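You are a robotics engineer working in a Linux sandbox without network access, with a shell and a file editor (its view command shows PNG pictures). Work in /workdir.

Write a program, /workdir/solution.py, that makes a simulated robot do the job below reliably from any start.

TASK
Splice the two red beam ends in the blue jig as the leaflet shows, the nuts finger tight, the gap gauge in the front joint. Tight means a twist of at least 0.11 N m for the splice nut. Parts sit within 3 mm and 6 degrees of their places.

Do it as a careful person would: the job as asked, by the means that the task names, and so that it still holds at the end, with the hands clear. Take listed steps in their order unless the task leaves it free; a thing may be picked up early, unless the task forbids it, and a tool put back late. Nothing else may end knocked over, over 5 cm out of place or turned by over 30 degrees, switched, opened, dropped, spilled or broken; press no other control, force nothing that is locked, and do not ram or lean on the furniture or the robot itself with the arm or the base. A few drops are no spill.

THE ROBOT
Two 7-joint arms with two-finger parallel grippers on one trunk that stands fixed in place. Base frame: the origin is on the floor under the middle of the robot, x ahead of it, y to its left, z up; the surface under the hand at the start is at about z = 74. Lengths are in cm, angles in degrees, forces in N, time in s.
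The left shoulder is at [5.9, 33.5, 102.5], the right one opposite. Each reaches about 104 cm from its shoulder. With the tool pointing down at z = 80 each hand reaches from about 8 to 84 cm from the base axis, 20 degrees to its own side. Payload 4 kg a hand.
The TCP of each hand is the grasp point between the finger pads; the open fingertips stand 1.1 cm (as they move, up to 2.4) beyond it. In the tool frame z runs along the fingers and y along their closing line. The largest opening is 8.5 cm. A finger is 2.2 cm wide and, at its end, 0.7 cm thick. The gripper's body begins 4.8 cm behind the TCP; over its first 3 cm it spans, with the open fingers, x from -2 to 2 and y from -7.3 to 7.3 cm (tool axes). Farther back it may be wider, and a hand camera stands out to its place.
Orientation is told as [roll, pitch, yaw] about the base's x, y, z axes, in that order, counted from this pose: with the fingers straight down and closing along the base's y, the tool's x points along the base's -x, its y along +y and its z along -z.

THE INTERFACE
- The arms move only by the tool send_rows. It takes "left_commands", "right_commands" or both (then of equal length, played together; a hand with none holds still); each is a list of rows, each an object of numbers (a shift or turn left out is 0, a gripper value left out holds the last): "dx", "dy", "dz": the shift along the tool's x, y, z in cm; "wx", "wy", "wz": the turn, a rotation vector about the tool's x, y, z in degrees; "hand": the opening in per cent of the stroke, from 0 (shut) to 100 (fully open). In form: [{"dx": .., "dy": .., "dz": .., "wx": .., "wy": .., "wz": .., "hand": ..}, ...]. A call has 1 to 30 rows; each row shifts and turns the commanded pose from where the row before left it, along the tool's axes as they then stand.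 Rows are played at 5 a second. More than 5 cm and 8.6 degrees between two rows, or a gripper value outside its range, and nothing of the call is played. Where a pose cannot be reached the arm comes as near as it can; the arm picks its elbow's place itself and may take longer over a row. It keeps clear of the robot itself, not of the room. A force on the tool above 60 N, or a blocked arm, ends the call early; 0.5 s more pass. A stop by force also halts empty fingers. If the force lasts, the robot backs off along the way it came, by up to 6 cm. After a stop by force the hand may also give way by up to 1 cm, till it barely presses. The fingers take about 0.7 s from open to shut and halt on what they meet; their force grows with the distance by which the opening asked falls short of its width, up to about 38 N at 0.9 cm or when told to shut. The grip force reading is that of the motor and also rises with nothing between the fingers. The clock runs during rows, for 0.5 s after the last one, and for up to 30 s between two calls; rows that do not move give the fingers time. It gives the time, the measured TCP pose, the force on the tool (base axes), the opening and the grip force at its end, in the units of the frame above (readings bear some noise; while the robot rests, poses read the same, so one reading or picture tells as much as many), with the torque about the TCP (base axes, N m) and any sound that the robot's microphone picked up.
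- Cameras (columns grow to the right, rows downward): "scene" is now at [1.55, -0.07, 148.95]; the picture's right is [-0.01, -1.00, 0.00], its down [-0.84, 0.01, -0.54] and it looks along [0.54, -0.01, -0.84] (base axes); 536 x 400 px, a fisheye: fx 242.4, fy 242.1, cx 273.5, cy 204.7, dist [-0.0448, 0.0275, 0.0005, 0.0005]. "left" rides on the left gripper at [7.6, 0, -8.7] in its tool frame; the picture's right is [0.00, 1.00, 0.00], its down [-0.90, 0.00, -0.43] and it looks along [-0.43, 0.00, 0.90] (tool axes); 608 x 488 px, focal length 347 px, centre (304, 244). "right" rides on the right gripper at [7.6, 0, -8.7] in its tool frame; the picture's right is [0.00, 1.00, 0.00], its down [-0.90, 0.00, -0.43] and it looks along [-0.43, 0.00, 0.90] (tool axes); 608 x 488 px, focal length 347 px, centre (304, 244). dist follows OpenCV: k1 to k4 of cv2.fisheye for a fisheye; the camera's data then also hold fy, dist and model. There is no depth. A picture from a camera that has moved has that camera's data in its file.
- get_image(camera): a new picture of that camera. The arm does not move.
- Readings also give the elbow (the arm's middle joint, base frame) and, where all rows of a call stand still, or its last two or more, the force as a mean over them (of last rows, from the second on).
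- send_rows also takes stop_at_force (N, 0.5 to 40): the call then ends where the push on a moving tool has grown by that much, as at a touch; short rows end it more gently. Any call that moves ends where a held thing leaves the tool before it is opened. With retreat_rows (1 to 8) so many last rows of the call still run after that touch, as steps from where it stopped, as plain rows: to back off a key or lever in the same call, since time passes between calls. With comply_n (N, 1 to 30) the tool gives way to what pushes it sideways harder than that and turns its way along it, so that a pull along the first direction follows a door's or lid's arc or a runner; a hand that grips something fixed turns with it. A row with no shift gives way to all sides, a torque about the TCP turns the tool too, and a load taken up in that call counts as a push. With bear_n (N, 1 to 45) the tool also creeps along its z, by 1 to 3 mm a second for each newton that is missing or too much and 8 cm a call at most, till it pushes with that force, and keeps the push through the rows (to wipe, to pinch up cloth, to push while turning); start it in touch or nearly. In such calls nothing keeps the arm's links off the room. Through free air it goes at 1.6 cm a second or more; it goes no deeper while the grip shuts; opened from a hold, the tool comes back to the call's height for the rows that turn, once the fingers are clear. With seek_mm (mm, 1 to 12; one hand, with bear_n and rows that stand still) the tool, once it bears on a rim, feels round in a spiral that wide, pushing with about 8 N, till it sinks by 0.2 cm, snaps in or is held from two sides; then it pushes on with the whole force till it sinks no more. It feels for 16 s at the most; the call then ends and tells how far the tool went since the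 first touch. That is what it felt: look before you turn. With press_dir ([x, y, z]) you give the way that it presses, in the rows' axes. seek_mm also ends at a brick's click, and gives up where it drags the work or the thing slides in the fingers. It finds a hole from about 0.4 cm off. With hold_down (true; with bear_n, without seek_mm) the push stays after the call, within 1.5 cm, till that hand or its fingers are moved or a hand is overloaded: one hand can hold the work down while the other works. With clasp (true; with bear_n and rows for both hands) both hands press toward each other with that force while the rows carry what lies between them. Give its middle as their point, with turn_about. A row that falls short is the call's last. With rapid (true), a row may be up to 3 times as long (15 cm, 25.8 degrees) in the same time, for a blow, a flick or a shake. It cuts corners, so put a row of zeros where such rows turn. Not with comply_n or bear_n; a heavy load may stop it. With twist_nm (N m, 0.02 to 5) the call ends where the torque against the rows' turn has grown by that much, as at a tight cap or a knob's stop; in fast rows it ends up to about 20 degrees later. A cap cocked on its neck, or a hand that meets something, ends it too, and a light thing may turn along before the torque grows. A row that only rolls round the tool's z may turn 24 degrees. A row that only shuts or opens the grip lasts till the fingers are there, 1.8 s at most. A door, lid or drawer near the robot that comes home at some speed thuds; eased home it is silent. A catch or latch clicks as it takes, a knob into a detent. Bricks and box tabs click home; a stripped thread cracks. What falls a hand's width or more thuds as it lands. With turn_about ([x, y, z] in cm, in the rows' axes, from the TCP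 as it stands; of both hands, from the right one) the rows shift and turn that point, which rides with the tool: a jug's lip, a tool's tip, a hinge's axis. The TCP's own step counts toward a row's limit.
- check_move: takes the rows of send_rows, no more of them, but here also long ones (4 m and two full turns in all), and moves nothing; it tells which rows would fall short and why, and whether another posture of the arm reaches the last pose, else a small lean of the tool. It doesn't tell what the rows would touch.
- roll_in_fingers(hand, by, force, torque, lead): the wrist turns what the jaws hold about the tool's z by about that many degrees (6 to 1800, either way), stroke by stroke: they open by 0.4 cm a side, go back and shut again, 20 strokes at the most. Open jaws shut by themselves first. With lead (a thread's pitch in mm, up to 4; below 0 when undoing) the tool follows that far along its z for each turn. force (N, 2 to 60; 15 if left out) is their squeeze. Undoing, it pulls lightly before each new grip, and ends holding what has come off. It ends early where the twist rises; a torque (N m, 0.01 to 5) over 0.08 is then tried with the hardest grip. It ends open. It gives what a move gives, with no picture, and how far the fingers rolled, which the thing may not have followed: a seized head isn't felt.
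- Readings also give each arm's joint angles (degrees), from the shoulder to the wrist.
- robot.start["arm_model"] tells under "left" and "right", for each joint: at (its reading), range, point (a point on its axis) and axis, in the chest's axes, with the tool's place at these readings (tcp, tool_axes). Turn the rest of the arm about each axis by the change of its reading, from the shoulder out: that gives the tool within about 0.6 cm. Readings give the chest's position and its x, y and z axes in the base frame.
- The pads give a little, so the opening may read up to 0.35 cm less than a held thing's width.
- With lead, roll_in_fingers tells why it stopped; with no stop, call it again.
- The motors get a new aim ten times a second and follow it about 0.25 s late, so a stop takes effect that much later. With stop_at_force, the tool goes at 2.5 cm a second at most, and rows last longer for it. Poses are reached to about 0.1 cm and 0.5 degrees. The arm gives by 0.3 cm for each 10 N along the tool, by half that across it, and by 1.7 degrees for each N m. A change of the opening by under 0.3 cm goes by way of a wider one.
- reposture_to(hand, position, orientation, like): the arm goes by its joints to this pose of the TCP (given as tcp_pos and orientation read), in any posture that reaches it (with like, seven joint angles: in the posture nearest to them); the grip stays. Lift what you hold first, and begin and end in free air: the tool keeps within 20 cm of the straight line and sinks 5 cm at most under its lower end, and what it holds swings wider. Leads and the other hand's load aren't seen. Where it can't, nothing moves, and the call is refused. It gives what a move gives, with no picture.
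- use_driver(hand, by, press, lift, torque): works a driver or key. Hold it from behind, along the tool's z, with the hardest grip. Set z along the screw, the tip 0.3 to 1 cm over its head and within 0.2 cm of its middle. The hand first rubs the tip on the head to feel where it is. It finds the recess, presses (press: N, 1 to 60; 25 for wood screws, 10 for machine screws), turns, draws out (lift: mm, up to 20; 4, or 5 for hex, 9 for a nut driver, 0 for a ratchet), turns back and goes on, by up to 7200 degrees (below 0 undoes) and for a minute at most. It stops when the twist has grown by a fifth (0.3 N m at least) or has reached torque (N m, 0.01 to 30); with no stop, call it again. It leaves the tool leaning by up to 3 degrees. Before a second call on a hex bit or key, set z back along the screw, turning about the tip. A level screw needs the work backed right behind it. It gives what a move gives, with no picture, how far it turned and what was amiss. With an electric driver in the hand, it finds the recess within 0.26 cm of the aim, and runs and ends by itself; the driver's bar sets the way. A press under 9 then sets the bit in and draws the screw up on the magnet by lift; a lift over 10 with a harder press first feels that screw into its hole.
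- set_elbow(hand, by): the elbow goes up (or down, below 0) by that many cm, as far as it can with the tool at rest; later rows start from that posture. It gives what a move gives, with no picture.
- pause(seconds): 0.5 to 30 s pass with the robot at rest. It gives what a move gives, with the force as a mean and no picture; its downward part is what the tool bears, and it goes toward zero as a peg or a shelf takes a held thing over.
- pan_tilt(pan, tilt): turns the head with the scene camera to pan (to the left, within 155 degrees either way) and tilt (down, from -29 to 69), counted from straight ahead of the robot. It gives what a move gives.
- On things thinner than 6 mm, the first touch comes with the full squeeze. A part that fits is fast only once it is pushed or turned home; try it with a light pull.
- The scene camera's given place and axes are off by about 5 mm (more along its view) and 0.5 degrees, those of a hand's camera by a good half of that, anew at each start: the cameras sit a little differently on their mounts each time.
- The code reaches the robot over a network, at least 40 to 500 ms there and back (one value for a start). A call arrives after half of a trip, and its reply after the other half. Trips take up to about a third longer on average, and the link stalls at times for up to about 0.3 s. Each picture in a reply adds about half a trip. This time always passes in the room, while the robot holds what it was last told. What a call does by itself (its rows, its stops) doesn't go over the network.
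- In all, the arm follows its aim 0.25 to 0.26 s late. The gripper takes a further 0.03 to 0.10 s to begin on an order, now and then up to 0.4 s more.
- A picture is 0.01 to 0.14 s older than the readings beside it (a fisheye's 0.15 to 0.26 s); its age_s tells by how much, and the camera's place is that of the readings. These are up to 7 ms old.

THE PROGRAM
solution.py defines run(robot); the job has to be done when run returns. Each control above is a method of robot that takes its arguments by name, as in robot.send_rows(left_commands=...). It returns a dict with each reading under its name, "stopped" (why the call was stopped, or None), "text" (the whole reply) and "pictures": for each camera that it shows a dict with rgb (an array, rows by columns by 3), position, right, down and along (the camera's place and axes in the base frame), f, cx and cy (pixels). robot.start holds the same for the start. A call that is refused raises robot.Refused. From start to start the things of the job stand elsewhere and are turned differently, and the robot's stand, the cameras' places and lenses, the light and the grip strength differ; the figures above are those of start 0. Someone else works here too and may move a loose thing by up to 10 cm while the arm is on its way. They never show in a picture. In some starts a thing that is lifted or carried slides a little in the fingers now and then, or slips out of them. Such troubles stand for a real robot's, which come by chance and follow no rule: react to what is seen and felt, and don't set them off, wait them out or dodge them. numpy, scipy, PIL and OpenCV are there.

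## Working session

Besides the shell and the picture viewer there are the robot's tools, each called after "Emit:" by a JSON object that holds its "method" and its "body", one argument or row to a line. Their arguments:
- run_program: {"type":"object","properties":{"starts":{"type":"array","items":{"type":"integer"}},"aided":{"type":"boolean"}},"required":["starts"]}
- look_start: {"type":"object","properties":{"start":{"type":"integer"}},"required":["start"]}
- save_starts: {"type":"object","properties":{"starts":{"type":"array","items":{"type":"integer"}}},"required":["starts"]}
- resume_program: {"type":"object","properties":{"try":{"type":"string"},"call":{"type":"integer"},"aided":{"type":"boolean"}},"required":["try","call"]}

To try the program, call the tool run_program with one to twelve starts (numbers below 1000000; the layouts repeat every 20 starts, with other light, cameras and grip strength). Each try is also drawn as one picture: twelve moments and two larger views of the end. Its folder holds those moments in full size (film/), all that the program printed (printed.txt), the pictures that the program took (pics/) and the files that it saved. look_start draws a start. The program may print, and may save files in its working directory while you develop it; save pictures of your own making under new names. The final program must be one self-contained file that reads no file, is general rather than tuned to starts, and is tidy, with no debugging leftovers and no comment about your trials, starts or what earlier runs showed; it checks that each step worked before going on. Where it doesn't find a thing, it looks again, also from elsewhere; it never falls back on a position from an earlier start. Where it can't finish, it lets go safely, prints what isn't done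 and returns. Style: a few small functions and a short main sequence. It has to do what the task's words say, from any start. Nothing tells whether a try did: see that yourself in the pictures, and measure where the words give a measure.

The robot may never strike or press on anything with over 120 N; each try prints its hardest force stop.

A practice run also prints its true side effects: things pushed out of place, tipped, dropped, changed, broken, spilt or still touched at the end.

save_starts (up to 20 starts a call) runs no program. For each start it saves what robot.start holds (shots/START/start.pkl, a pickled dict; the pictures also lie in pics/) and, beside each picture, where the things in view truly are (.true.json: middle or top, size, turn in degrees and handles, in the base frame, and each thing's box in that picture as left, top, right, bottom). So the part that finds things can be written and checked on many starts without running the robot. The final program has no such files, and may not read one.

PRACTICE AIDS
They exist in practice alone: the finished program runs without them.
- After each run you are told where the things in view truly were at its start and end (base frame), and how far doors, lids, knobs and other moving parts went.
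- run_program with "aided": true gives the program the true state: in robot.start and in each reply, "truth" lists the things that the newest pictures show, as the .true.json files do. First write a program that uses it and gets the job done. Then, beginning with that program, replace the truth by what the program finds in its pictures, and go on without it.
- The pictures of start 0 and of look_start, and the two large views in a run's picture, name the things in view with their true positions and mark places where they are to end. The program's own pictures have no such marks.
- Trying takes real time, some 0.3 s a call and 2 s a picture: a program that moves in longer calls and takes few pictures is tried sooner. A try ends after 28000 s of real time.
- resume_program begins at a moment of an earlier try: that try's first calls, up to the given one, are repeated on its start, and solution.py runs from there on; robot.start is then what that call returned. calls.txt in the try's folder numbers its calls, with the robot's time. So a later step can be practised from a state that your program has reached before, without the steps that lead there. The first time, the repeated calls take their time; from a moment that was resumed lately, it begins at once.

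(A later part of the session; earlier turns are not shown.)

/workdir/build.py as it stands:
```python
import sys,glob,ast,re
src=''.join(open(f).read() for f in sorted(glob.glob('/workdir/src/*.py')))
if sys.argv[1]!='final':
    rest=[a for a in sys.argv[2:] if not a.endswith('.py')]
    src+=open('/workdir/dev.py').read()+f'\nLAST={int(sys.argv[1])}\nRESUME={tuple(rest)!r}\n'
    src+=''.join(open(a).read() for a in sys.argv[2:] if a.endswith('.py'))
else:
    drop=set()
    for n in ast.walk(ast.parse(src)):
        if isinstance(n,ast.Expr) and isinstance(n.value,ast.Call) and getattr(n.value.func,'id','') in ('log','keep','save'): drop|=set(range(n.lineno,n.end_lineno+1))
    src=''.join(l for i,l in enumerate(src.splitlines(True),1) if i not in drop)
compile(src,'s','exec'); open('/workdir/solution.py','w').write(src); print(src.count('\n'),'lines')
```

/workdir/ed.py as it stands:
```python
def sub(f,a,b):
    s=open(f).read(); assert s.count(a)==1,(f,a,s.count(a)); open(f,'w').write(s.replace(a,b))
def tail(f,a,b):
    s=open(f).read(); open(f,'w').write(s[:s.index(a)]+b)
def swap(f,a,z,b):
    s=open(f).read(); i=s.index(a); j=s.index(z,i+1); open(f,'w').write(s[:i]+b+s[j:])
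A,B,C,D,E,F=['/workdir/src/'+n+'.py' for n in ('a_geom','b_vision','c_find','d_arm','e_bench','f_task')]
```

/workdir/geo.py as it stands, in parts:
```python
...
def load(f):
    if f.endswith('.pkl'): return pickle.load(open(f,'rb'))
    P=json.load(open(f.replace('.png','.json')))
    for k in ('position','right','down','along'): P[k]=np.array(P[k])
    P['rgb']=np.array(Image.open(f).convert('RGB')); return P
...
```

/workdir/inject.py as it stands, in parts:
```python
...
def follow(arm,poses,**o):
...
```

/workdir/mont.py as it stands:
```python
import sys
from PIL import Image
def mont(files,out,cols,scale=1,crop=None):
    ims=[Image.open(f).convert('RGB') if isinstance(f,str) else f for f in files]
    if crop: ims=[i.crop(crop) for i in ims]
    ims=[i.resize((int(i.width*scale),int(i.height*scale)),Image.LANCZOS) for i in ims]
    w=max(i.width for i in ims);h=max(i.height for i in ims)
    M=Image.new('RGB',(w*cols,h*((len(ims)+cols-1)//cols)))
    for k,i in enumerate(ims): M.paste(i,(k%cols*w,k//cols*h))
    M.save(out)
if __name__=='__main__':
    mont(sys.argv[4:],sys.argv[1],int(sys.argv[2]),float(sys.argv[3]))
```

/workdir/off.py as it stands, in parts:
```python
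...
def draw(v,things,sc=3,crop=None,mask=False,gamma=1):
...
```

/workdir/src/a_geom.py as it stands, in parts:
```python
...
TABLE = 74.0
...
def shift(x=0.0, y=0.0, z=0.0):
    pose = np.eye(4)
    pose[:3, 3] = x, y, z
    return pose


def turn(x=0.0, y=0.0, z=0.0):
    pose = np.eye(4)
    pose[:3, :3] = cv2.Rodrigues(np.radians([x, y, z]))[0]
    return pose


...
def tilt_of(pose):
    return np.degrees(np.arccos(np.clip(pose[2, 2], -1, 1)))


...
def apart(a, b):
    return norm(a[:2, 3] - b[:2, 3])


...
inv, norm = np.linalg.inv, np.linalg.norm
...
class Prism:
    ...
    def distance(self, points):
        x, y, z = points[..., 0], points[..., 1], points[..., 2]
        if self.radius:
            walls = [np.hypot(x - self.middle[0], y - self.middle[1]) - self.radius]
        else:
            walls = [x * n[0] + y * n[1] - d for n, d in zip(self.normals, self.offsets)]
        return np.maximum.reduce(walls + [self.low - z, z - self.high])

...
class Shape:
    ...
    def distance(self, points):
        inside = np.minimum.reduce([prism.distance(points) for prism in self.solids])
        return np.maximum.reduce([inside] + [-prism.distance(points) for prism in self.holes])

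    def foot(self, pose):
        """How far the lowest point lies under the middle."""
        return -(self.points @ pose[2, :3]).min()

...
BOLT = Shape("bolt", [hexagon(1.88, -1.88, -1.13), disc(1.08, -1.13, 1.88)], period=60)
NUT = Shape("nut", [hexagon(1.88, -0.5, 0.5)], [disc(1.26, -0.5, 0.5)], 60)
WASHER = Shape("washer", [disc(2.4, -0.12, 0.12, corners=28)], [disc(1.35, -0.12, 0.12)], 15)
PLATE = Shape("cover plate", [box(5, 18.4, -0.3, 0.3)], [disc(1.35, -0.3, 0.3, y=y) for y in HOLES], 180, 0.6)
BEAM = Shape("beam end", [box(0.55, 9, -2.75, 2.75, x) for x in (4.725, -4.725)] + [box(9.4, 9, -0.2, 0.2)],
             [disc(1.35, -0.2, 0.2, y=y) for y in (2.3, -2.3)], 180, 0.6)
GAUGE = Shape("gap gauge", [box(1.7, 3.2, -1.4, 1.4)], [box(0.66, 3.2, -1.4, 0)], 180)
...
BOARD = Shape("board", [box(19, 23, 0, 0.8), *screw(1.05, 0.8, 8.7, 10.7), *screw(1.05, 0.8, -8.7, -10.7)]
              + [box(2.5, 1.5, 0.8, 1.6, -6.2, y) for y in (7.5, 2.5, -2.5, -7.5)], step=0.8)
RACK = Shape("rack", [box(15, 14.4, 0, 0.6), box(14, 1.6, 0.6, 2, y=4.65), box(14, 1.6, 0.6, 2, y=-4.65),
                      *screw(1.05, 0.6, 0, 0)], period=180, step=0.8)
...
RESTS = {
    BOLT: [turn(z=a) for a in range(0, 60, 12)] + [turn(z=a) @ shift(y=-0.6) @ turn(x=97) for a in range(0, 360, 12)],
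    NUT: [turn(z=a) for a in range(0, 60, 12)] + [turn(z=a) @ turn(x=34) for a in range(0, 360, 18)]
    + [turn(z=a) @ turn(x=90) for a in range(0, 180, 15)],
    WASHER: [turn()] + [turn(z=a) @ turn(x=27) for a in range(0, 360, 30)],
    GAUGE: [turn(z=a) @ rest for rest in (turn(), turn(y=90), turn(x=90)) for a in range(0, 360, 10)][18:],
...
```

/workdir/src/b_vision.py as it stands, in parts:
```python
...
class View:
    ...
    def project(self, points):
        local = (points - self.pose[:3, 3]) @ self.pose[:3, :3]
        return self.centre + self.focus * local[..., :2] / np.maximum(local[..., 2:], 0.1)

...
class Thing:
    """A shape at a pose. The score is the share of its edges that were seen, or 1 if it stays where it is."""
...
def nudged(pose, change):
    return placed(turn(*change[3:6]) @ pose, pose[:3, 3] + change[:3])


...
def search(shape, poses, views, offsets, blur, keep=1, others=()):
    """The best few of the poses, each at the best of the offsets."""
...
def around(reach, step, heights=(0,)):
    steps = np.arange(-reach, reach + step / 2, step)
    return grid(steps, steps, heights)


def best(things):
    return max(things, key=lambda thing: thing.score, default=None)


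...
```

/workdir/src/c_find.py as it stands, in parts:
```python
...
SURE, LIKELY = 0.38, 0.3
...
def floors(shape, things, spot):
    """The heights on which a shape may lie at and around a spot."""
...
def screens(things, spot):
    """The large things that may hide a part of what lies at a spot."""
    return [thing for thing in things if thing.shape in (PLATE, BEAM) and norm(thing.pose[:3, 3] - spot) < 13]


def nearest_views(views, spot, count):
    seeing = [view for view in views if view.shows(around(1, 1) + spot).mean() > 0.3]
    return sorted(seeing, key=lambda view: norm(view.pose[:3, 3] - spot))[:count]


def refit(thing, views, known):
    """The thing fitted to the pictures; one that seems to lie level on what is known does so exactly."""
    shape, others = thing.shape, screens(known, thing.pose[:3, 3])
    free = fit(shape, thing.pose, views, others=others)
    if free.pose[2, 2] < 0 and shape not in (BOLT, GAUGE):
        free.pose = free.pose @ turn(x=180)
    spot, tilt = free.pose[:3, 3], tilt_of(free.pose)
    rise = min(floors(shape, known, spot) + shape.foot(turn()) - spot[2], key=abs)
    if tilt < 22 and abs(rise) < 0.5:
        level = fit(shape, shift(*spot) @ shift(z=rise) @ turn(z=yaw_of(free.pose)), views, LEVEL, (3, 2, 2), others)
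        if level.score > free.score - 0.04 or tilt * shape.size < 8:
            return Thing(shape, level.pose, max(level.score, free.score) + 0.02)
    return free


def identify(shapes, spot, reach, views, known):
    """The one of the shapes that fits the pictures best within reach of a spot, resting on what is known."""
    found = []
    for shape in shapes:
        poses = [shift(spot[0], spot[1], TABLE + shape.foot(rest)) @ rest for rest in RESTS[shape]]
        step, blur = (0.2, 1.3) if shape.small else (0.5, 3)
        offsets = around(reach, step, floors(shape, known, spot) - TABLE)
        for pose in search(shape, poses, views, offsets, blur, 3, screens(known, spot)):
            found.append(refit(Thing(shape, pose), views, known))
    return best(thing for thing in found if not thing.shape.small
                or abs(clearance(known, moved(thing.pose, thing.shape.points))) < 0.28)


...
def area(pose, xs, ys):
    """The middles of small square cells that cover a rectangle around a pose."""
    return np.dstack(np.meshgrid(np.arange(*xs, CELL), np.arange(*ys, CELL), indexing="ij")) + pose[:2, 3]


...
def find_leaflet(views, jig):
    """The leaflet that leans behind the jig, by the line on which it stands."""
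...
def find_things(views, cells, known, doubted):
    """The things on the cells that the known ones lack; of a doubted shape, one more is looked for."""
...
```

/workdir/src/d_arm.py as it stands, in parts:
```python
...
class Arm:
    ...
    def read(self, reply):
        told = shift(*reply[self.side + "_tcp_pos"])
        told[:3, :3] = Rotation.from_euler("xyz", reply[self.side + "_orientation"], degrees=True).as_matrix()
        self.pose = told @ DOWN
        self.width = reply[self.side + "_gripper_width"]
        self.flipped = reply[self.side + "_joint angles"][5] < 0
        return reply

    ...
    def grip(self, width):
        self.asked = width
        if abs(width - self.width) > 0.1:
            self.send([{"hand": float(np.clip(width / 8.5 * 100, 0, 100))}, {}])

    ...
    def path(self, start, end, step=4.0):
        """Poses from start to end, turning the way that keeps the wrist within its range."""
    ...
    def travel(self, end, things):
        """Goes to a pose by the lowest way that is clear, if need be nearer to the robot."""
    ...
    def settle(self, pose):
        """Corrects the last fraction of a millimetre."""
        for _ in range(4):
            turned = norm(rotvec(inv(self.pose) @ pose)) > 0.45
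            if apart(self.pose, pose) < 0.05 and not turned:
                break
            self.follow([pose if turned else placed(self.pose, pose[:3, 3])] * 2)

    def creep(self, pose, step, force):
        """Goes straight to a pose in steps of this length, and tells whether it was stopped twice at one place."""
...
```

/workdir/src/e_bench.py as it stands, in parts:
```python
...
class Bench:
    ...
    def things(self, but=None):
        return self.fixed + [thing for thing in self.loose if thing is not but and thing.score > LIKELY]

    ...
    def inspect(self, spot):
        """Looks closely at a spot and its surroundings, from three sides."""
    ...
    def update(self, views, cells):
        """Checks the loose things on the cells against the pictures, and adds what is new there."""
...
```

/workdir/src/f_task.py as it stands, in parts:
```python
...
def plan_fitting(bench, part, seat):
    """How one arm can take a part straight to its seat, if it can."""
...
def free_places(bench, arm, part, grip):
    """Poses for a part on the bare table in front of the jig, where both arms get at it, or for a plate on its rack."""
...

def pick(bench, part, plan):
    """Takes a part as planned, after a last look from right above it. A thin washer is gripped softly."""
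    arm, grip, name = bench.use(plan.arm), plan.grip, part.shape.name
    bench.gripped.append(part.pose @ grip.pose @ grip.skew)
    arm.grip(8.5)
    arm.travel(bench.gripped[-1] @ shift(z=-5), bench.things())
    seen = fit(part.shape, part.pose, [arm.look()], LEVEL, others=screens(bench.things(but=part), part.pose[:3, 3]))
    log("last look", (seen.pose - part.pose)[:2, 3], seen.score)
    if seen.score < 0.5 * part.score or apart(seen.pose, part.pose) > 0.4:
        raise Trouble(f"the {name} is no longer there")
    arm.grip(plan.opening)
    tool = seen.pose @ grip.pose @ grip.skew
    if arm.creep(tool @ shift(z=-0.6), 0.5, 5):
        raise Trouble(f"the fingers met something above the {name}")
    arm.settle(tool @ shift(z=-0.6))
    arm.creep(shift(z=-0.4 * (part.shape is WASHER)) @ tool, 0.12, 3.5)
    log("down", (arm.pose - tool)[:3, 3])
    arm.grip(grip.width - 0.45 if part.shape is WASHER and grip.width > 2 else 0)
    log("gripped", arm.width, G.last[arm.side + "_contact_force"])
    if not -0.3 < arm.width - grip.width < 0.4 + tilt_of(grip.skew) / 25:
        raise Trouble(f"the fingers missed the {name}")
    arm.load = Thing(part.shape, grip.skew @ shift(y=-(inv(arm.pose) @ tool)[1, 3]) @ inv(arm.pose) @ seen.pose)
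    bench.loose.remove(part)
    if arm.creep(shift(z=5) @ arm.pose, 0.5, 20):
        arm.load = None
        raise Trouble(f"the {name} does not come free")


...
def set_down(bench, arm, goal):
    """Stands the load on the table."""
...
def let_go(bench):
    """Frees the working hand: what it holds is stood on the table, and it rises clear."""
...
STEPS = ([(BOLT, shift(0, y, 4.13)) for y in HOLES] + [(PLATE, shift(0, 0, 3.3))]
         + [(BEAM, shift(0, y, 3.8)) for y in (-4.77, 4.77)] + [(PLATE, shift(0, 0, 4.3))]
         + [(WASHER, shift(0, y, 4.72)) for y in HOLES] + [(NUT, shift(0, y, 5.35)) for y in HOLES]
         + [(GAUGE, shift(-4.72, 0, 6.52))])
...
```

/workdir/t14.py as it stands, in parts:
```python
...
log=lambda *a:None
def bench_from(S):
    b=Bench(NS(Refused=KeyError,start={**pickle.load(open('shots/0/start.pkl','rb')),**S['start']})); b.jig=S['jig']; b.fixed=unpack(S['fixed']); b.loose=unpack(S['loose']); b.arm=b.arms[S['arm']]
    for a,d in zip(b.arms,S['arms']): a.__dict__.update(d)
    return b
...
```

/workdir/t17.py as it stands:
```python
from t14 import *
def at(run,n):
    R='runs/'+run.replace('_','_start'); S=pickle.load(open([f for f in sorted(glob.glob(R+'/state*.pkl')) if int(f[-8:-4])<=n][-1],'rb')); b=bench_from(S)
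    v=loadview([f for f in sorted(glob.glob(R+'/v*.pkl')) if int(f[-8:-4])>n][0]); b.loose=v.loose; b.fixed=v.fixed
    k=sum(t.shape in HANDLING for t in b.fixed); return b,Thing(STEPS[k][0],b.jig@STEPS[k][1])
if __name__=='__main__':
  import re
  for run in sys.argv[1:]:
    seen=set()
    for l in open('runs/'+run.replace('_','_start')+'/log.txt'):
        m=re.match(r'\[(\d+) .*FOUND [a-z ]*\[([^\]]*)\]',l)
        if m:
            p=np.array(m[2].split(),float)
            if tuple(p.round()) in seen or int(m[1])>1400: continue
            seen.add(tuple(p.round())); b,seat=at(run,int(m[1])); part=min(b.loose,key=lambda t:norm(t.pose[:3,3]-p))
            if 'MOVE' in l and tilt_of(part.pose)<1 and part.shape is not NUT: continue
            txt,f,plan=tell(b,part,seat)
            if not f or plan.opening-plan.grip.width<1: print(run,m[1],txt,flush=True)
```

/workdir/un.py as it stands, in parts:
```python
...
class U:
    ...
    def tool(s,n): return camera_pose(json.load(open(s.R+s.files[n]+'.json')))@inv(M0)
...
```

```bash
cd /workdir && export OMP_NUM_THREADS=1 OPENBLAS_NUM_THREADS=1; python - <<'E'
from ed import *
sub(A,'turn(x=97) for a in range(0, 360, 12)]','turn(x=97) for a in range(0, 360, 8)]')
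swap(C,'def identify(shapes','    return best(thing for thing in found if not','''def guesses(shape, spot, reach, views, known):
    """The most promising resting poses near a spot; a blur may wipe out a small part's edges, so they are also sought sharp."""
    def tried(step, blur, keep):
        return search(shape, poses, views, around(reach, step, heights), blur, keep, others)

    poses = [shift(spot[0], spot[1], TABLE + shape.foot(rest)) @ rest for rest in RESTS[shape]]
    heights, others = floors(shape, known, spot) - TABLE, screens(known, spot)
    if not shape.small:
        return tried(0.5, 3, 3)
    sharp = [nudged(pose, [0, 0, 0, 0, 0, angle]) for pose in tried(0.14, 0.6, 6) for angle in range(-8, 9, 4)]
    return tried(0.2, 1.3, 3) + search(shape, sharp, views, around(0.16, 0.08), 0.6, 1, others)


def identify(shapes, spot, reach, views, known):
    """The one of the shapes that fits the pictures best within reach of a spot, resting on what is known."""
    found = [refit(Thing(shape, pose), views, known)
             for shape in shapes for pose in guesses(shape, spot, reach, views, known)]
''')
sub(C,'''"""The most promising resting poses near a spot; a blur may wipe out a small part's edges, so they are also sought sharp."""''','''"""The most promising resting poses near a spot; the faint edges of a small part are also sought unblurred."""''')
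sub(C,'''            return Thing(shape, level.pose, max(level.score, free.score) + 0.02)
    return free
''','''            return Thing(shape, level.pose, max(level.score, free.score) + 0.02)
    if shape is BOLT and tilt > 60:
        free.score += 0.05  # its dull flanks hardly show
    return free
''')
sub(F,'''def pick(bench, part, plan):
    """Takes a part as planned, after a last look from right above it. A thin washer is gripped softly."""
''','''def pinch(arm, tool, width, things):
    """Grips a washer softly and as low as can be. If only the very tips get at its uneven rim, they turn it
    until they hold it across a narrow side, from which it does not roll off."""
    def room(pose):
        return arm.room(things, [shift(z=0.5) @ pose], width + 0.5)

    for spare_tries in (4, 3, 2, 1, 0):
        shallow = arm.creep(shift(z=-0.4) @ tool, 0.12, 3.5) and tilt_of(tool) > 179
        if shallow and arm.pose[2, 3] > tool[2, 3] + 0.1:
            arm.creep(shift(z=-0.4) @ tool, 0.12, 5)
        arm.grip(width - 0.45)
        angle = np.interp(arm.width, [2.3, 2.41], [7, 18])
        turned = arm.pose @ turn(z=angle if room(arm.pose @ turn(z=18)) > 0.1 else -angle)
        log("pinch", shallow, arm.width, (arm.pose - tool)[:3, 3], room(turned))
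        if not (spare_tries and shallow and 2.305 < arm.width < 2.5 and room(turned) > 0.1):
            return
        arm.follow(arm.path(arm.pose, turned) + [turned])
        arm.grip(width + 0.5)
        arm.follow(arm.path(arm.pose, shift(z=0.2) @ tool) + [shift(z=0.2) @ tool])


def pick(bench, part, plan):
    """Takes a part as planned, after a last look from right above it."""
''')
sub(F,'''    arm.creep(shift(z=-0.4 * (part.shape is WASHER)) @ tool, 0.12, 3.5)
    log("down", (arm.pose - tool)[:3, 3])
    arm.grip(grip.width - 0.45 if part.shape is WASHER and grip.width > 2 else 0)
''','''    if part.shape is WASHER and grip.width > 2:
        pinch(arm, tool, grip.width, bench.things(but=part))
    else:
        arm.creep(tool, 0.12, 3.5)
        log("down", (arm.pose - tool)[:3, 3])
        arm.grip(0)
''')
E
cat > inj4.py <<'E'

def assemble(bench):
    seat=Thing(WASHER,bench.jig@STEPS[8][1]); used=[]
    for k in range(7):
        try:
            flat=sorted((t for t in bench.loose if t.shape is WASHER and t.pose[2,3]<75 and tilt_of(t.pose)<1 and t.score>SURE),key=lambda t:-t.pose[2,3])
            if not flat: break
            bench.inspect(flat[0].pose[:3,3]); bench.gripped=[]
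            part=min(bench.loose,key=lambda t:apart(t.pose,flat[0].pose)); plan=plan_fitting(bench,part,seat)
            if not plan: bench.loose.remove(part); continue
            log('FOUND washer',part.pose[:3,3]); pick(bench,part,plan); arm=plan.arm
            home=plan.goal@inv(arm.load.pose)
            arm.travel(shift(z=3.9)@home,bench.things()); arm.creep(shift(z=1.9)@home,.4,5); arm.settle(shift(z=1.9)@home); arm.settle(shift(.1,0,2.5)@home)
            set_down(bench,arm,part.pose if k%2==0 else next(free_places(bench,arm,part,plan.grip))); log('OK')
        except Trouble as e: log('TROUBLE',e); print(e); let_go(bench); bench.inspect(np.r_[bench.arm.pose[:2,3],78])
def withdraw(b): pass
E
python build.py 99 inj4.py
cat > t31.py <<'E'
# regression: first surveys and close inspections, against truth
from t17 import *
import collections
for R in sorted(glob.glob('runs/019_*')+glob.glob('runs/015_*'))[int(sys.argv[1])::2]:
    S=pickle.load(open(sorted(glob.glob(R+'/state*.pkl'))[0],'rb')); b=bench_from(S); t0=time.time()
    V=[v for v in map(loadview,[f for f in sorted(glob.glob(R+'/v*.pkl')) if int(f[-8:-4])<=S['n']]) if 'calibrate' not in v.d.by]
    truth={(T['name'],tuple(np.round(T['centre']))):T for v in V for T in v.d.truth}.values()
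    def judge(L):
        ok=[t for t in L if any(t.shape.name in T['name'] and norm(T['centre']-t.pose[:3,3])<.35 for T in truth)]
        return f"{len(ok)} min {min(t.score for t in ok):.2f} false {[t.shape.name[:4]+'%.0f'%(t.score*100) for t in L if t not in ok and t.score>.28]}"
    old=judge(b.loose); b.fixed=b.fixed[:1]+find_leaflet(V,b.jig); b.loose=[]; b.update(V,area(b.jig,(-22,28),(-55,55)))
    print(R[-2:],old,'->',judge(b.loose),'%.0fs'%(time.time()-t0),flush=True)
E
(python t31.py 0 > tmp/o0 2>&1 &  python t31.py 1 > tmp/o1 2>&1; wait); cat tmp/o0 tmp/o1
```

```text
1411 lines
20 16 min 0.44 false ['nut50'] -> 16 min 0.44 false ['nut50'] 46s
23 16 min 0.41 false [] -> 17 min 0.35 false ['bolt32', 'bolt31'] 51s
27 17 min 0.48 false [] -> 17 min 0.48 false [] 47s
32 17 min 0.46 false [] -> 17 min 0.46 false [] 43s
34 17 min 0.49 false [] -> 17 min 0.49 false [] 20s
37 16 min 0.31 false ['nut38'] -> 16 min 0.36 false ['nut38', 'bolt31', 'bolt30'] 53s
22 17 min 0.49 false [] -> 17 min 0.49 false [] 18s
26 17 min 0.38 false [] -> 17 min 0.38 false [] 41s
30 17 min 0.44 false ['nut47'] -> 17 min 0.44 false ['nut47'] 41s
35 17 min 0.49 false [] -> 17 min 0.49 false [] 18s
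48 17 min 0.30 false ['bolt33', 'bolt29'] -> 16 min 0.39 false ['bolt38'] 43s
53 17 min 0.39 false [] -> 17 min 0.44 false [] 49s
21 17 min 0.46 false [] -> 17 min 0.46 false ['nut47'] 39s
24 17 min 0.34 false ['nut40'] -> 17 min 0.38 false ['nut40'] 48s
28 17 min 0.26 false [] -> 17 min 0.31 false [] 61s
33 17 min 0.34 false [] -> 17 min 0.43 false [] 63s
36 17 min 0.50 false [] -> 17 min 0.50 false [] 18s
39 17 min 0.52 false [] -> 17 min 0.52 false [] 21s
25 17 min 0.49 false [] -> 17 min 0.49 false [] 19s
29 17 min 0.51 false [] -> 17 min 0.51 false [] 20s
31 17 min 0.43 false [] -> 17 min 0.43 false ['bolt38'] 46s
38 17 min 0.51 false [] -> 17 min 0.51 false [] 18s
t5 17 min 0.50 false [] -> 17 min 0.50 false [] 20s
56 17 min 0.48 false [] -> 17 min 0.48 false [] 16s
```

```bash
cd /workdir && export OMP_NUM_THREADS=1 OPENBLAS_NUM_THREADS=1; python - <<'E'
s=open('t31.py').read()
s=s.replace("sorted(glob.glob('runs/019_*')+glob.glob('runs/015_*'))[int(sys.argv[1])::2]","['runs/'+a.replace('_','_start') for a in sys.argv[1:]]")
s+='''    F=[t for t in b.loose if t.score>.28 and not any(t.shape.name in T['name'] and norm(T['centre']-t.pose[:3,3])<.35 for T in truth)]; say(F); say([t for t in b.loose if t.shape in (BOLT,NUT) and t not in F and t.score>.28]); print('jig',b.jig[:2,3])
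    for t in F: print([(T['name'],T['centre'],T['tilt']) for T in truth if norm(T['centre']-t.pose[:3,3])<3])
    ims=[]
    for t in F[:1]:
        for v in nearest_views(V,t.pose[:3,3],2):
            x,y=v.project(t.pose[:3,3]); r=44; ims.append(draw(v,[t],3,gamma=.8).crop((int(x-r)*3,int(y-r)*3,int(x+r)*3,int(y+r)*3)))
    mont(ims,f'tmp/f{R[-2:]}.png',2)
'''
open('t32.py','w').write(s)
E
(python t32.py 019_48 015_21 > tmp/o0 2>&1 &  python t32.py 019_31 > tmp/o1 2>&1; wait); cat tmp/o0 tmp/o1; python -c "
from mont import *
mont([Image.open(f'tmp/f{k}.png') for k in (48,21,31)],'tmp/a.png',3)"
```

```text
48 17 min 0.30 false ['bolt33', 'bolt29'] -> 16 min 0.39 false ['bolt38'] 49s
Traceback (most recent call last):
  File "/workdir/t32.py", line 13, in <module>
    F=[t for t in b.loose if t.score>.28 and not any(t.shape.name in T['name'] and norm(T['centre']-t.pose[:3,3])<.35 for T in truth)]; say(F); say([t for t in b.loose if t.shape in (BOLT,NUT) and t not in F and t.score>.28]); print('jig',b.jig[:2,3])
                                                                                                                                        ^^^
NameError: name 'say' is not defined. Did you mean: 'lay'?
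31 17 min 0.43 false [] -> 17 min 0.43 false ['bolt38'] 50s
Traceback (most recent call last):
  File "/workdir/t32.py", line 13, in <module>
    F=[t for t in b.loose if t.score>.28 and not any(t.shape.name in T['name'] and norm(T['centre']-t.pose[:3,3])<.35 for T in truth)]; say(F); say([t for t in b.loose if t.shape in (BOLT,NUT) and t not in F and t.score>.28]); print('jig',b.jig[:2,3])
                                                                                                                                        ^^^
NameError: name 'say' is not defined. Did you mean: 'lay'?Traceback (most recent call last):
  File "<string>", line 3, in <module>
    mont([Image.open(f'tmp/f{k}.png') for k in (48,21,31)],'tmp/a.png',3)
          ~~~~~~~~~~^^^^^^^^^^^^^^^^^
    fp = builtins.open(filename, "rb")
FileNotFoundError: [Errno 2] No such file or directory: 'tmp/f48.png'
```

View /workdir/tmp/a.png

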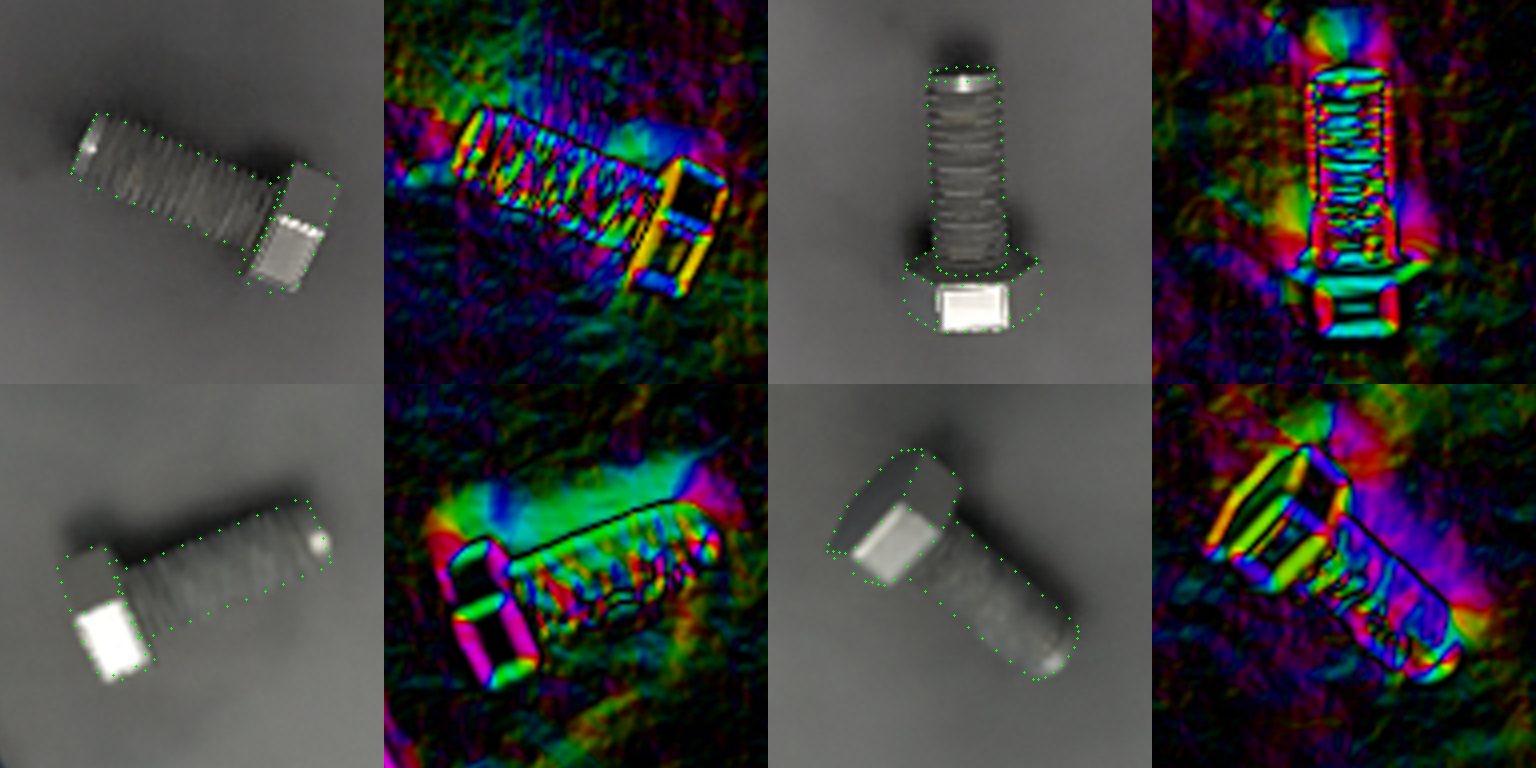

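```bash
cd /workdir && export OMP_NUM_THREADS=1 OPENBLAS_NUM_THREADS=1; sed -i 's/from t17 import/from un import/' t32.py; (python t32.py 019_48 015_21 > tmp/o0 2>&1 &  python t32.py 019_31 > tmp/o1 2>&1; wait); cat tmp/o0 tmp/o1; python -c "
from mont import *
mont([Image.open(f'tmp/f{k}.png') for k in (48,21,31)],'tmp/c.png',3)"
```

```text
48 17 min 0.30 false ['bolt33', 'bolt29'] -> 16 min 0.39 false ['bolt38'] 45s
bolt38 39.0 20.2 75.4 t108
bolt53 50.6 -22.8 76.7 t0 | nut52 44.6 -36.0 75.3 t0 | nut52 43.0 -26.7 75.3 t0 | bolt52 51.9 -17.1 76.7 t0 | nut51 45.0 -31.9 75.3 t0 | nut51 45.5 -21.5 75.3 t0 | bolt39 39.0 -4.8 74.8 t96
jig [50.01  0.01]
[]
21 17 min 0.46 false [] -> 17 min 0.46 false ['nut47'] 29s
nut47 46.0 24.7 74.8 t72
bolt56 36.3 6.9 75.9 t0 | nut55 49.8 -52.0 74.5 t0 | nut54 53.5 -38.0 75.3 t0 | nut52 54.4 -26.2 75.3 t0 | nut51 49.7 -29.7 75.3 t0 | bolt49 63.5 -25.0 75.9 t0 | bolt48 59.3 -26.6 76.7 t0 | bolt46 67.9 -5.2 75.9 t0
jig [54.99 -5.01]
[]
31 17 min 0.43 false [] -> 17 min 0.43 false ['bolt38'] 44s
bolt38 48.3 29.7 77.5 t109
nut54 59.9 -12.8 75.3 t0 | bolt53 41.5 1.7 75.9 t0 | bolt53 40.8 -18.4 75.9 t0 | bolt50 44.9 13.8 75.9 t0 | nut49 55.1 -14.6 75.3 t0 | nut49 53.5 -20.3 75.3 t0 | bolt47 71.2 18.2 75.9 t0 | nut43 54.4 -30.6 75.0 t30
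jig [60.01  9.99]
[]
```

View /workdir/tmp/c.png

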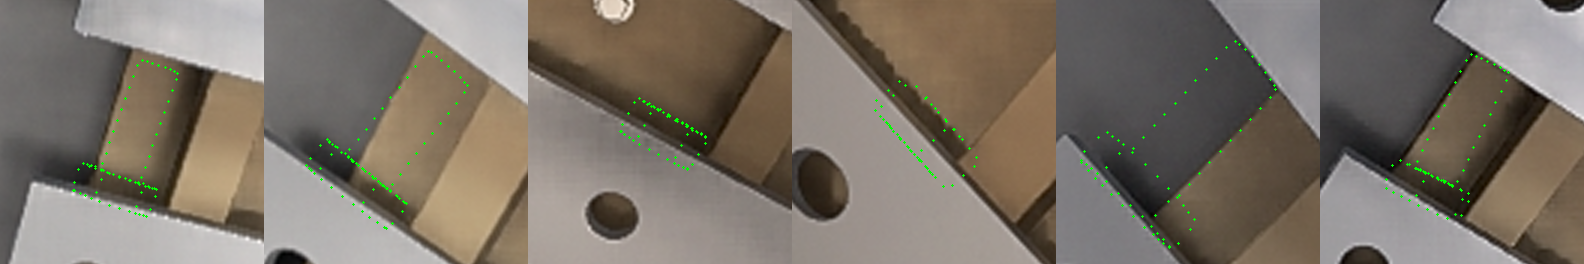

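```bash
cd /workdir && export OMP_NUM_THREADS=1 OPENBLAS_NUM_THREADS=1; python - <<'E'
from ed import *
sub(C,'the faint edges of a small part are also sought unblurred','the faint edges of a bolt are also sought unblurred')
swap(C,'    if not shape.small:\n        return tried','\n\ndef identify(shapes','''    found = tried(0.2, 1.3, 3) if shape.small else tried(0.5, 3, 3)
    if shape is BOLT:
        sharp = [nudged(pose, [0, 0, 0, 0, 0, angle]) for pose in tried(0.14, 0.6, 6) for angle in range(-8, 9, 4)]
        found += search(shape, sharp, views, around(0.16, 0.08), 0.6, 1, others)
    return found
''')
sub(C,'if shape is BOLT and tilt > 60:','if shape is BOLT and tilt > 60 and all(other.distance(spot) > 2.5 for other in others):')
E
python build.py 99 inj4.py
(python t31.py 0 > tmp/o0 2>&1 &  python t31.py 1 > tmp/o1 2>&1; wait); cat tmp/o0 tmp/o1 | grep -v "false \[\] -> 17.*false \[\]"
cat > t33.py <<'E'
from t29 import *
for tag,V,c,K in D[int(sys.argv[1])::2]:
    T=[t for t in find_things(V,area(shift(*c),(-6,6),(-6,6)),K+[Thing(s,shift(500),.9) for s in (PLATE,PLATE,BEAM,BEAM,GAUGE,BOARD,RACK)],None) if norm(t.pose[:3,3]-c)<3]
    print(tag,[f"{t.shape.name}{t.score*100:.0f} e{norm(t.pose[:3,3]-c):.1f}" for t in T],end='; ',flush=True)
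E
(python t33.py 0 > tmp/o0 2>&1 &  python t33.py 1 > tmp/o1 2>&1; wait); cat tmp/o0 tmp/o1
```

```text
1412 lines
20 16 min 0.44 false ['nut50'] -> 16 min 0.44 false ['nut50'] 24s
37 16 min 0.31 false ['nut38'] -> 16 min 0.36 false ['nut38'] 36s
30 17 min 0.44 false ['nut47'] -> 17 min 0.44 false ['nut47'] 26s
48 17 min 0.30 false ['bolt33', 'bolt29'] -> 17 min 0.35 false ['bolt33', 'bolt29', 'bolt29'] 43s
24 17 min 0.34 false ['nut40'] -> 17 min 0.38 false ['nut40'] 27s
73 271 ['bolt40 e0.1']; 73 410 ['bolt43 e0.1']; 73 355 ['bolt52 e0.0']; 015_23 t97 ['bolt41 e0.1']; 015_24 t97 ['bolt44 e0.1']; 015_28 t97 ['bolt46 e0.0']; 015_33 t97 ['bolt44 e0.1']; 016_28 t97 ['bolt43 e0.1']; 019_35 t97 ['bolt40 e0.1']; 019_48 t97 ['bolt41 e0.1']; 019_53 t97 ['bolt47 e0.0']; 020_25 t103 ['bolt51 e0.1']; 020_27 t84 ['bolt49 e0.1']; 73 346 ['bolt41 e0.1']; 73 290 ['bolt35 e0.1']; 73 239 ['bolt47 e0.1']; 015_23 t97 ['bolt40 e0.0']; 015_28 t97 ['bolt42 e0.0']; 015_33 t97 ['bolt48 e0.0']; 015_37 t97 ['bolt43 e0.1']; 016_28 t97 ['bolt47 e0.0']; 019_35 t97 ['bolt47 e0.1']; 019_48 t97 ['bolt41 e0.0']; 019_53 t97 ['bolt41 e0.0']; 020_27 t89 ['bolt60 e0.1']; 
```

Emit:
{"method": "run_program", "body": {
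  "starts": [61,75,21,34,68,30],
  "aided": true
}}

```text
start 61: the program ran to its end; ended at 572 s after 393 calls; force stops 0; side effects: none; picture: runs/024_start61/film.png
truly, at the start (base frame, cm): splice bolt middle [36.3, 6.9, 75.9], turned -129.0 degrees; splice washer middle [45.3, -26.0, 75.5], turned -90.0 degrees; splice bolt middle [67.9, -5.2, 75.9], turned 47.0 degrees; splice washer middle [50.0, -25.3, 74.9], turned -78.0 degrees; splice bolt middle [59.3, -26.5, 76.7], turned 49.0 degrees; splice washer middle [49.1, -38.1, 74.9], turned -74.0 degrees; splice bolt middle [63.5, -25.0, 75.9], turned 89.0 degrees; splice washer middle [43.7, -41.0, 75.7], turned -90.0 degrees; cover plate middle [39.0, 22.0, 76.3], turned -90.0 degrees; beam end middle [68.3, 33.2, 76.7], turned 163.0 degrees; cover plate middle [48.0, 22.0, 76.3], turned -90.0 degrees; beam end middle [61.9, 11.2, 76.7], turned 59.0 degrees; gap gauge middle [37.8, -10.7, 75.4], turned -64.0 degrees; splice nut middle [54.4, -26.2, 75.3], turned -100.0 degrees; splice nut middle [49.7, -29.7, 75.3], turned -65.0 degrees; splice nut middle [53.5, -38.0, 75.3], turned -67.0 degrees
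truly, at the end (base frame, cm): splice bolt middle [67.9, -5.2, 75.9], turned 47.0 degrees; splice washer middle [41.1, 0.7, 74.1], turned -94.0 degrees; splice washer middle [41.4, -5.2, 74.1], turned -44.0 degrees; cover plate middle [39.0, 22.0, 76.3], turned -90.0 degrees; beam end middle [68.3, 33.2, 76.7], turned 163.0 degrees; cover plate middle [48.0, 22.0, 76.3], turned -90.0 degrees; beam end middle [61.9, 11.2, 76.7], turned 59.0 degrees; gap gauge middle [37.8, -10.7, 75.4], turned -64.0 degrees; leaflet middle [84.8, -9.2, 87.3], turned -100.0 degrees
the washer slipped out of the fingers

start 75: the program ran to its end; ended at 530 s after 355 calls; force stops 0; side effects: none; picture: runs/024_start75/film.png
truly, at the start (base frame, cm): splice washer middle [54.8, -31.2, 75.7], turned -99.0 degrees; splice bolt middle [76.1, -18.6, 75.9], turned -177.0 degrees; splice washer middle [60.6, -39.6, 74.9], turned -98.0 degrees; splice bolt middle [46.7, -39.3, 75.9], turned -21.0 degrees; splice washer middle [58.7, -47.2, 74.9], turned -89.0 degrees; splice bolt middle [73.2, -27.6, 75.9], turned -19.0 degrees; splice washer middle [53.7, -46.0, 75.7], turned -90.0 degrees; cover plate middle [49.0, 17.0, 76.3], turned -90.0 degrees; beam end middle [79.9, 25.1, 76.7], turned -23.0 degrees; cover plate middle [58.2, 17.0, 76.3], turned -89.0 degrees; beam end middle [72.3, 10.8, 76.7], turned -72.0 degrees; gap gauge middle [53.9, -8.0, 75.4], turned 30.0 degrees; splice nut middle [65.0, -32.7, 75.3], turned -125.0 degrees; splice nut middle [60.3, -35.1, 75.3], turned 19.0 degrees; splice nut middle [65.3, -40.8, 75.3], turned 15.0 degrees; splice nut middle [60.0, -52.3, 74.5], turned 1.0 degrees
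truly, at the end (base frame, cm): splice bolt middle [75.9, -10.6, 75.9], turned -43.0 degrees; splice washer middle [54.8, -31.2, 75.7], turned -99.0 degrees; splice bolt middle [76.1, -18.6, 75.9], turned -177.0 degrees; splice washer middle [49.0, -1.0, 74.1], turned -46.0 degrees; splice washer middle [49.0, -12.9, 74.1], turned -60.0 degrees; splice bolt middle [73.2, -27.6, 75.9], turned -19.0 degrees; cover plate middle [49.0, 17.0, 76.3], turned -90.0 degrees; beam end middle [79.9, 25.1, 76.7], turned -23.0 degrees; cover plate middle [58.2, 17.0, 76.3], turned -89.0 degrees; beam end middle [72.3, 10.8, 76.7], turned -72.0 degrees; gap gauge middle [53.9, -8.0, 75.4], turned 30.0 degrees; leaflet middle [91.1, -7.0, 87.3], turned -90.0 degrees
the fingers missed the washer
the fingers missed the washer

start 21: the program ran to its end; ended at 618 s after 383 calls; force stops 0; side effects: none; picture: runs/024_start21/film.png
truly, at the start (base frame, cm): splice bolt middle [36.3, 6.9, 75.9], turned -129.0 degrees; splice washer middle [45.3, -26.0, 75.5], turned -90.0 degrees; splice bolt middle [67.9, -5.2, 75.9], turned 47.0 degrees; splice washer middle [50.0, -25.3, 74.9], turned -78.0 degrees; splice bolt middle [59.3, -26.5, 76.7], turned 49.0 degrees; splice washer middle [49.1, -38.1, 74.9], turned -74.0 degrees; splice bolt middle [63.5, -25.0, 75.9], turned 89.0 degrees; splice washer middle [43.7, -41.0, 75.7], turned -90.0 degrees; cover plate middle [39.0, 22.0, 76.3], turned -90.0 degrees; beam end middle [68.3, 33.2, 76.7], turned 163.0 degrees; cover plate middle [48.0, 22.0, 76.3], turned -90.0 degrees; beam end middle [61.9, 11.2, 76.7], turned 59.0 degrees; gap gauge middle [37.8, -10.7, 75.4], turned -64.0 degrees;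 splice nut middle [54.4, -26.2, 75.3], turned -100.0 degrees; splice nut middle [49.7, -29.7, 75.3], turned -65.0 degrees; splice nut middle [53.5, -38.0, 75.3], turned -67.0 degrees
truly, at the end (base frame, cm): splice bolt middle [36.3, 6.9, 75.9], turned -129.0 degrees; splice bolt middle [67.9, -5.2, 75.9], turned 47.0 degrees; splice washer middle [41.3, 0.9, 74.1], turned -110.0 degrees; splice washer middle [41.5, -5.1, 74.1], turned -7.0 degrees; cover plate middle [39.0, 22.0, 76.3], turned -90.0 degrees; beam end middle [68.3, 33.2, 76.7], turned 163.0 degrees; cover plate middle [48.0, 22.0, 76.3], turned -90.0 degrees; beam end middle [61.9, 11.2, 76.7], turned 59.0 degrees; gap gauge middle [37.8, -10.7, 75.4], turned -64.0 degrees; leaflet middle [84.8, -9.2, 87.3], turned -100.0 degrees
the washer slipped out of the fingers

start 34: the program ran to its end; ended at 572 s after 356 calls; force stops 0; side effects: none; picture: runs/024_start34/film.png
truly, at the start (base frame, cm): splice bolt middle [72.1, -12.3, 75.9], turned -102.0 degrees; splice washer middle [59.9, -26.3, 74.9], turned -95.0 degrees; splice bolt middle [56.2, 5.4, 76.9], turned -11.0 degrees; splice washer middle [53.6, -31.5, 74.9], turned -101.0 degrees; splice bolt middle [39.2, -11.5, 75.9], turned -102.0 degrees; splice washer middle [59.9, -35.0, 74.9], turned -86.0 degrees; splice bolt middle [75.3, -7.8, 75.9], turned 18.0 degrees; splice washer middle [48.7, -36.0, 75.7], turned -90.0 degrees; cover plate middle [44.0, 27.0, 76.3], turned -90.0 degrees; beam end middle [77.9, 32.0, 76.7], turned -104.0 degrees; cover plate middle [53.0, 27.0, 76.3], turned -90.0 degrees; beam end middle [67.8, 13.5, 76.7], turned -127.0 degrees; gap gauge middle [44.8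, -6.9, 75.4], turned 160.0 degrees; splice nut middle [54.6, -16.3, 74.9], turned 141.0 degrees; splice nut middle [53.8, -22.6, 75.3], turned -94.0 degrees; splice nut middle [59.8, -21.3, 75.3], turned -35.0 degrees
truly, at the end (base frame, cm): splice bolt middle [72.1, -12.3, 75.9], turned -102.0 degrees; splice washer middle [60.5, -22.4, 75.6], turned -36.0 degrees; splice bolt middle [56.2, 5.4, 76.9], turned -11.0 degrees; splice washer middle [46.5, -0.1, 74.1], turned -118.0 degrees; splice bolt middle [39.2, -11.5, 75.9], turned -102.0 degrees; splice washer middle [60.0, -25.0, 74.9], turned -79.0 degrees; splice bolt middle [75.3, -7.8, 75.9], turned 18.0 degrees; splice washer middle [48.7, -36.0, 75.7], turned -90.0 degrees; cover plate middle [44.0, 27.0, 76.3], turned -90.0 degrees; beam end middle [77.9, 32.0, 76.7], turned -104.0 degrees; cover plate middle [53.0, 27.0, 76.3], turned -90.0 degrees; beam end middle [67.8, 13.5, 76.7], turned -127.0 degrees; gap gauge middle [44.8, -6.9, 75.4], turned 160.0 degrees; splice nut middle [54.6, -16.3, 74.9], turned 141.0 degrees; splice nut middle [53.8, -22.6, 75.3], turned -94.0 degrees; splice nut middle [59.8, -21.3, 75.3], turned -35.0 degrees
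the washer slipped out of the fingers
the fingers missed the washer
the washer slipped out of the fingers

start 68: the program ran to its end; ended at 614 s after 372 calls; force stops 0; side effects: none; picture: runs/024_start68/film.png
truly, at the start (base frame, cm): splice bolt middle [51.9, -17.1, 76.7], turned -21.0 degrees; splice washer middle [38.7, -21.0, 75.7], turned -90.0 degrees; splice bolt middle [31.5, -29.6, 74.8], turned -100.0 degrees; splice washer middle [38.7, -26.0, 75.7], turned -90.0 degrees; splice bolt middle [39.0, -4.8, 74.8], turned -85.0 degrees; splice washer middle [49.5, -36.1, 74.9], turned -113.0 degrees; splice bolt middle [50.6, -22.9, 76.7], turned -52.0 degrees; splice washer middle [49.1, -28.3, 74.9], turned -89.0 degrees; cover plate middle [34.0, 27.0, 76.3], turned -90.0 degrees; beam end middle [69.9, 36.3, 76.7], turned -82.0 degrees; cover plate middle [43.0, 27.0, 76.3], turned -90.0 degrees; beam end middle [54.6, 21.6, 76.7], turned -73.0 degrees; gap gauge middle [32.7, 13.2, 75.4], turned -92.0 degrees; splice nut middle [45.5, -21.5, 75.3], turned -109.0 degrees; splice nut middle [43.0, -26.7, 75.3], turned 128.0 degrees; splice nut middle [45.0, -31.9, 75.3], turned -78.0 degrees
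truly, at the end (base frame, cm): splice washer middle [38.7, -21.0, 75.7], turned -90.0 degrees; splice bolt middle [31.5, -29.6, 74.8], turned -100.0 degrees; splice bolt middle [39.0, -4.8, 74.8], turned -85.0 degrees; splice washer middle [34.0, 3.0, 74.1], turned -101.0 degrees; cover plate middle [34.0, 27.0, 76.3], turned -90.0 degrees; beam end middle [69.9, 36.3, 76.7], turned -82.0 degrees; cover plate middle [43.0, 27.0, 76.3], turned -90.0 degrees; beam end middle [54.6, 21.6, 76.7], turned -73.0 degrees; gap gauge middle [32.7, 13.2, 75.4], turned -92.0 degrees
the washer slipped out of the fingers
the washer slipped out of the fingers

start 30: the program ran to its end; ended at 581 s after 372 calls; force stops 0; side effects: none; picture: runs/024_start30/film.png
truly, at the start (base frame, cm): splice washer middle [48.7, -26.0, 75.7], turned -90.0 degrees; splice bolt middle [75.9, -45.0, 75.9], turned 68.0 degrees; splice washer middle [57.0, -36.7, 74.9], turned -89.0 degrees; splice bolt middle [71.7, -3.8, 75.9], turned -61.0 degrees; splice washer middle [52.4, -32.8, 74.9], turned -103.0 degrees; splice bolt middle [40.5, -24.4, 75.9], turned 21.0 degrees; splice washer middle [52.8, -39.1, 74.9], turned -82.0 degrees; cover plate middle [44.0, 22.0, 76.3], turned -90.0 degrees; beam end middle [71.0, 29.9, 76.7], turned 110.0 degrees; cover plate middle [53.0, 22.0, 76.3], turned -90.0 degrees; beam end middle [68.8, 14.4, 76.7], turned -90.0 degrees; gap gauge middle [46.2, -11.3, 75.4], turned 65.0 degrees; splice nut middle [68.1, -20.1, 74.5], turned -78.0 degrees; splice nut middle [57.8, -32.5, 75.3], turned -48.0 degrees; splice nut middle [52.9, -26.9, 75.3], turned 26.0 degrees; splice nut middle [59.5, -41.1, 75.3], turned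 -63.0 degrees
truly, at the end (base frame, cm): splice bolt middle [40.1, -41.7, 75.9], turned -96.0 degrees; splice washer middle [46.5, 0.9, 74.1], turned -44.0 degrees; splice bolt middle [71.7, -3.8, 75.9], turned -61.0 degrees; splice washer middle [44.0, 7.0, 74.1], turned -68.0 degrees; splice washer middle [46.5, -5.0, 74.1], turned -45.0 degrees; cover plate middle [44.0, 22.0, 76.3], turned -90.0 degrees; beam end middle [71.0, 29.9, 76.7], turned 110.0 degrees; cover plate middle [53.0, 22.0, 76.3], turned -90.0 degrees; beam end middle [68.8, 14.4, 76.7], turned -90.0 degrees; gap gauge middle [46.2, -11.3, 75.4], turned 65.0 degrees; splice nut middle [68.1, -20.1, 74.5], turned -78.0 degrees; leaflet middle [90.5, -11.5, 87.3], turned -87.0 degrees
```

```bash
cd /workdir && cat > t34.py <<'E'
import glob,re,sys
for f in sorted(glob.glob(f'runs/{sys.argv[1]}*/log.txt')):
    out=[]
    for b in open(f).read().split('FOUND ')[1:]:
        if b.startswith('washer'):
            t=re.search(r'TROUBLE the \w+ (\w+)',b)
            out.append(' '.join(f"{'' if a=='True' else 'deep'}{w}"+(f'(r{r})' if float(r)<.1 else '')+(f'(z{z.split()[2]})' if a=='True' and float(z.split()[2])>0 else '') for a,w,z,r in re.findall(r'pinch (\w+) (\S+) \[([^\]]*)\] (\S+)',b))+(' '+t[1].upper() if t else ''))
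    print(f[14:-8],' | '.join(out))
E
python t34.py 024
```

```text
21 2.40 2.27 | 2.37 2.43 2.32 2.39 2.34 | 2.29(z0.01) | deep2.32 | 2.39 2.27 | 2.27(z0.01) SLIPPED | 2.30
30 2.26 | 2.26 | 2.31(z0.02) 2.28(r0.08) | 2.26 | 2.36(z0.02) 2.28 | 2.36(z0.02) 2.26 | 2.30
34 2.38 2.27 | deep2.41 SLIPPED | 2.29 | 1.72(z0.24) MISSED | 2.36 2.40(z0.03) 2.28 | 2.27 | 2.29 SLIPPED
61 2.38 2.27 | 2.38 2.36(z0.04) 2.34 2.36(z0.01) 2.35(z0.01) SLIPPED | 2.30 | 2.28 | 2.28 | deep2.26 | 2.27
68 2.40 2.29 | 2.31(z0.01) 2.29(z0.07) SLIPPED | 2.34(z0.01) 2.27 SLIPPED | 2.37(z0.02) 2.26 | 2.41 2.30 | 2.42(z0.01) 2.27 | 2.30
75 2.29 | deep2.27 | 2.43 2.26 | 2.28 | 1.98(z0.22) MISSED | 2.28 | 2.31 1.94(z0.22) MISSED
```

```bash
cd /workdir && cat rep.sh; grep -h -B4 "pinch.* 1\.[0-9][0-9] \[" runs/024_start75/log.txt runs/024_start34/log.txt | cut -c1-100; grep -h "pinch" runs/024*/log.txt | sed 's/\[ */[/g; s/  */ /g; s/ \]/]/' | awk '{print $8}' | tr -d ']' | sort -n | tr '\n' ' '
```

```text
#!/bin/bash
# rep.sh run from to side
awk -v a=$2 -v b=$3 '/^## /{n=$2+0} n>=a && n<=b' runs/${1/_/_start}/replies.txt | grep -v "^time\|chest\|head pan\|^$\|torque:\|joints allow\|elbow\|gripper_force\|mean force\|^${4:-left}_" | sed "s/'//g; s/\(\.[0-9][0-9]\)[0-9e-]*/\1/g; s/\(left\|right\)_//; s/; the commanded pose is now the measured one//" | tr '\n' ' ' | sed 's/## /\n/g; s/{dx[^}]*}//g' | cut -c1-${5:-330}; echo
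[247 376s] set down [-0.02  0.09  0.01]
[250 380s] OK
[260 392s] FOUND washer [51.61 -0.99 74.12]
[263 397s] last look [-0.03  0.03] 0.58
[269 408s] pinch True 1.98 [0.11 0.12 0.22] 0.77
--
[315 476s] OK
[325 488s] FOUND washer [49.03 -0.96 74.12]
[328 494s] last look [-0.02  0.02] 0.58
[337 507s] pinch True 2.31 [ 0.02 -0.07 -0.01] 0.55
[343 514s] pinch True 1.94 [0.04 0.16 0.22] 0.78
--
[204 323s] set down [ 0.04 -0.02  0.  ]
[207 327s] OK
[217 340s] FOUND washer [ 53.71 -31.46  74.92]
[220 345s] last look [0.01 0.02] 0.57
[226 357s] pinch True 1.72 [ 0.1  -0.    0.24] 0.79
-0.05 -0.04 -0.03 -0.03 -0.03 -0.03 -0.03 -0.03 -0.03 -0.03 -0.02 -0.02 -0.02 -0.02 -0.02 -0.02 -0.02 -0.02 -0.02 -0.02 -0.02 -0.02 -0.02 -0.02 -0.02 -0.02 -0.02 -0.02 -0.01 -0.01 -0.01 -0.01 -0.01 -0.01 -0.01 -0.01 -0.01 -0.01 -0.01 -0.01 -0. -0. -0. -0. -0. -0. -0. -0. -0. 0.01 0.01 0.01 0.01 0.01 0.01 0.01 0.01 0.02 0.02 0.02 0.02 0.03 0.04 0.07 0.22 0.22 0.24 
```

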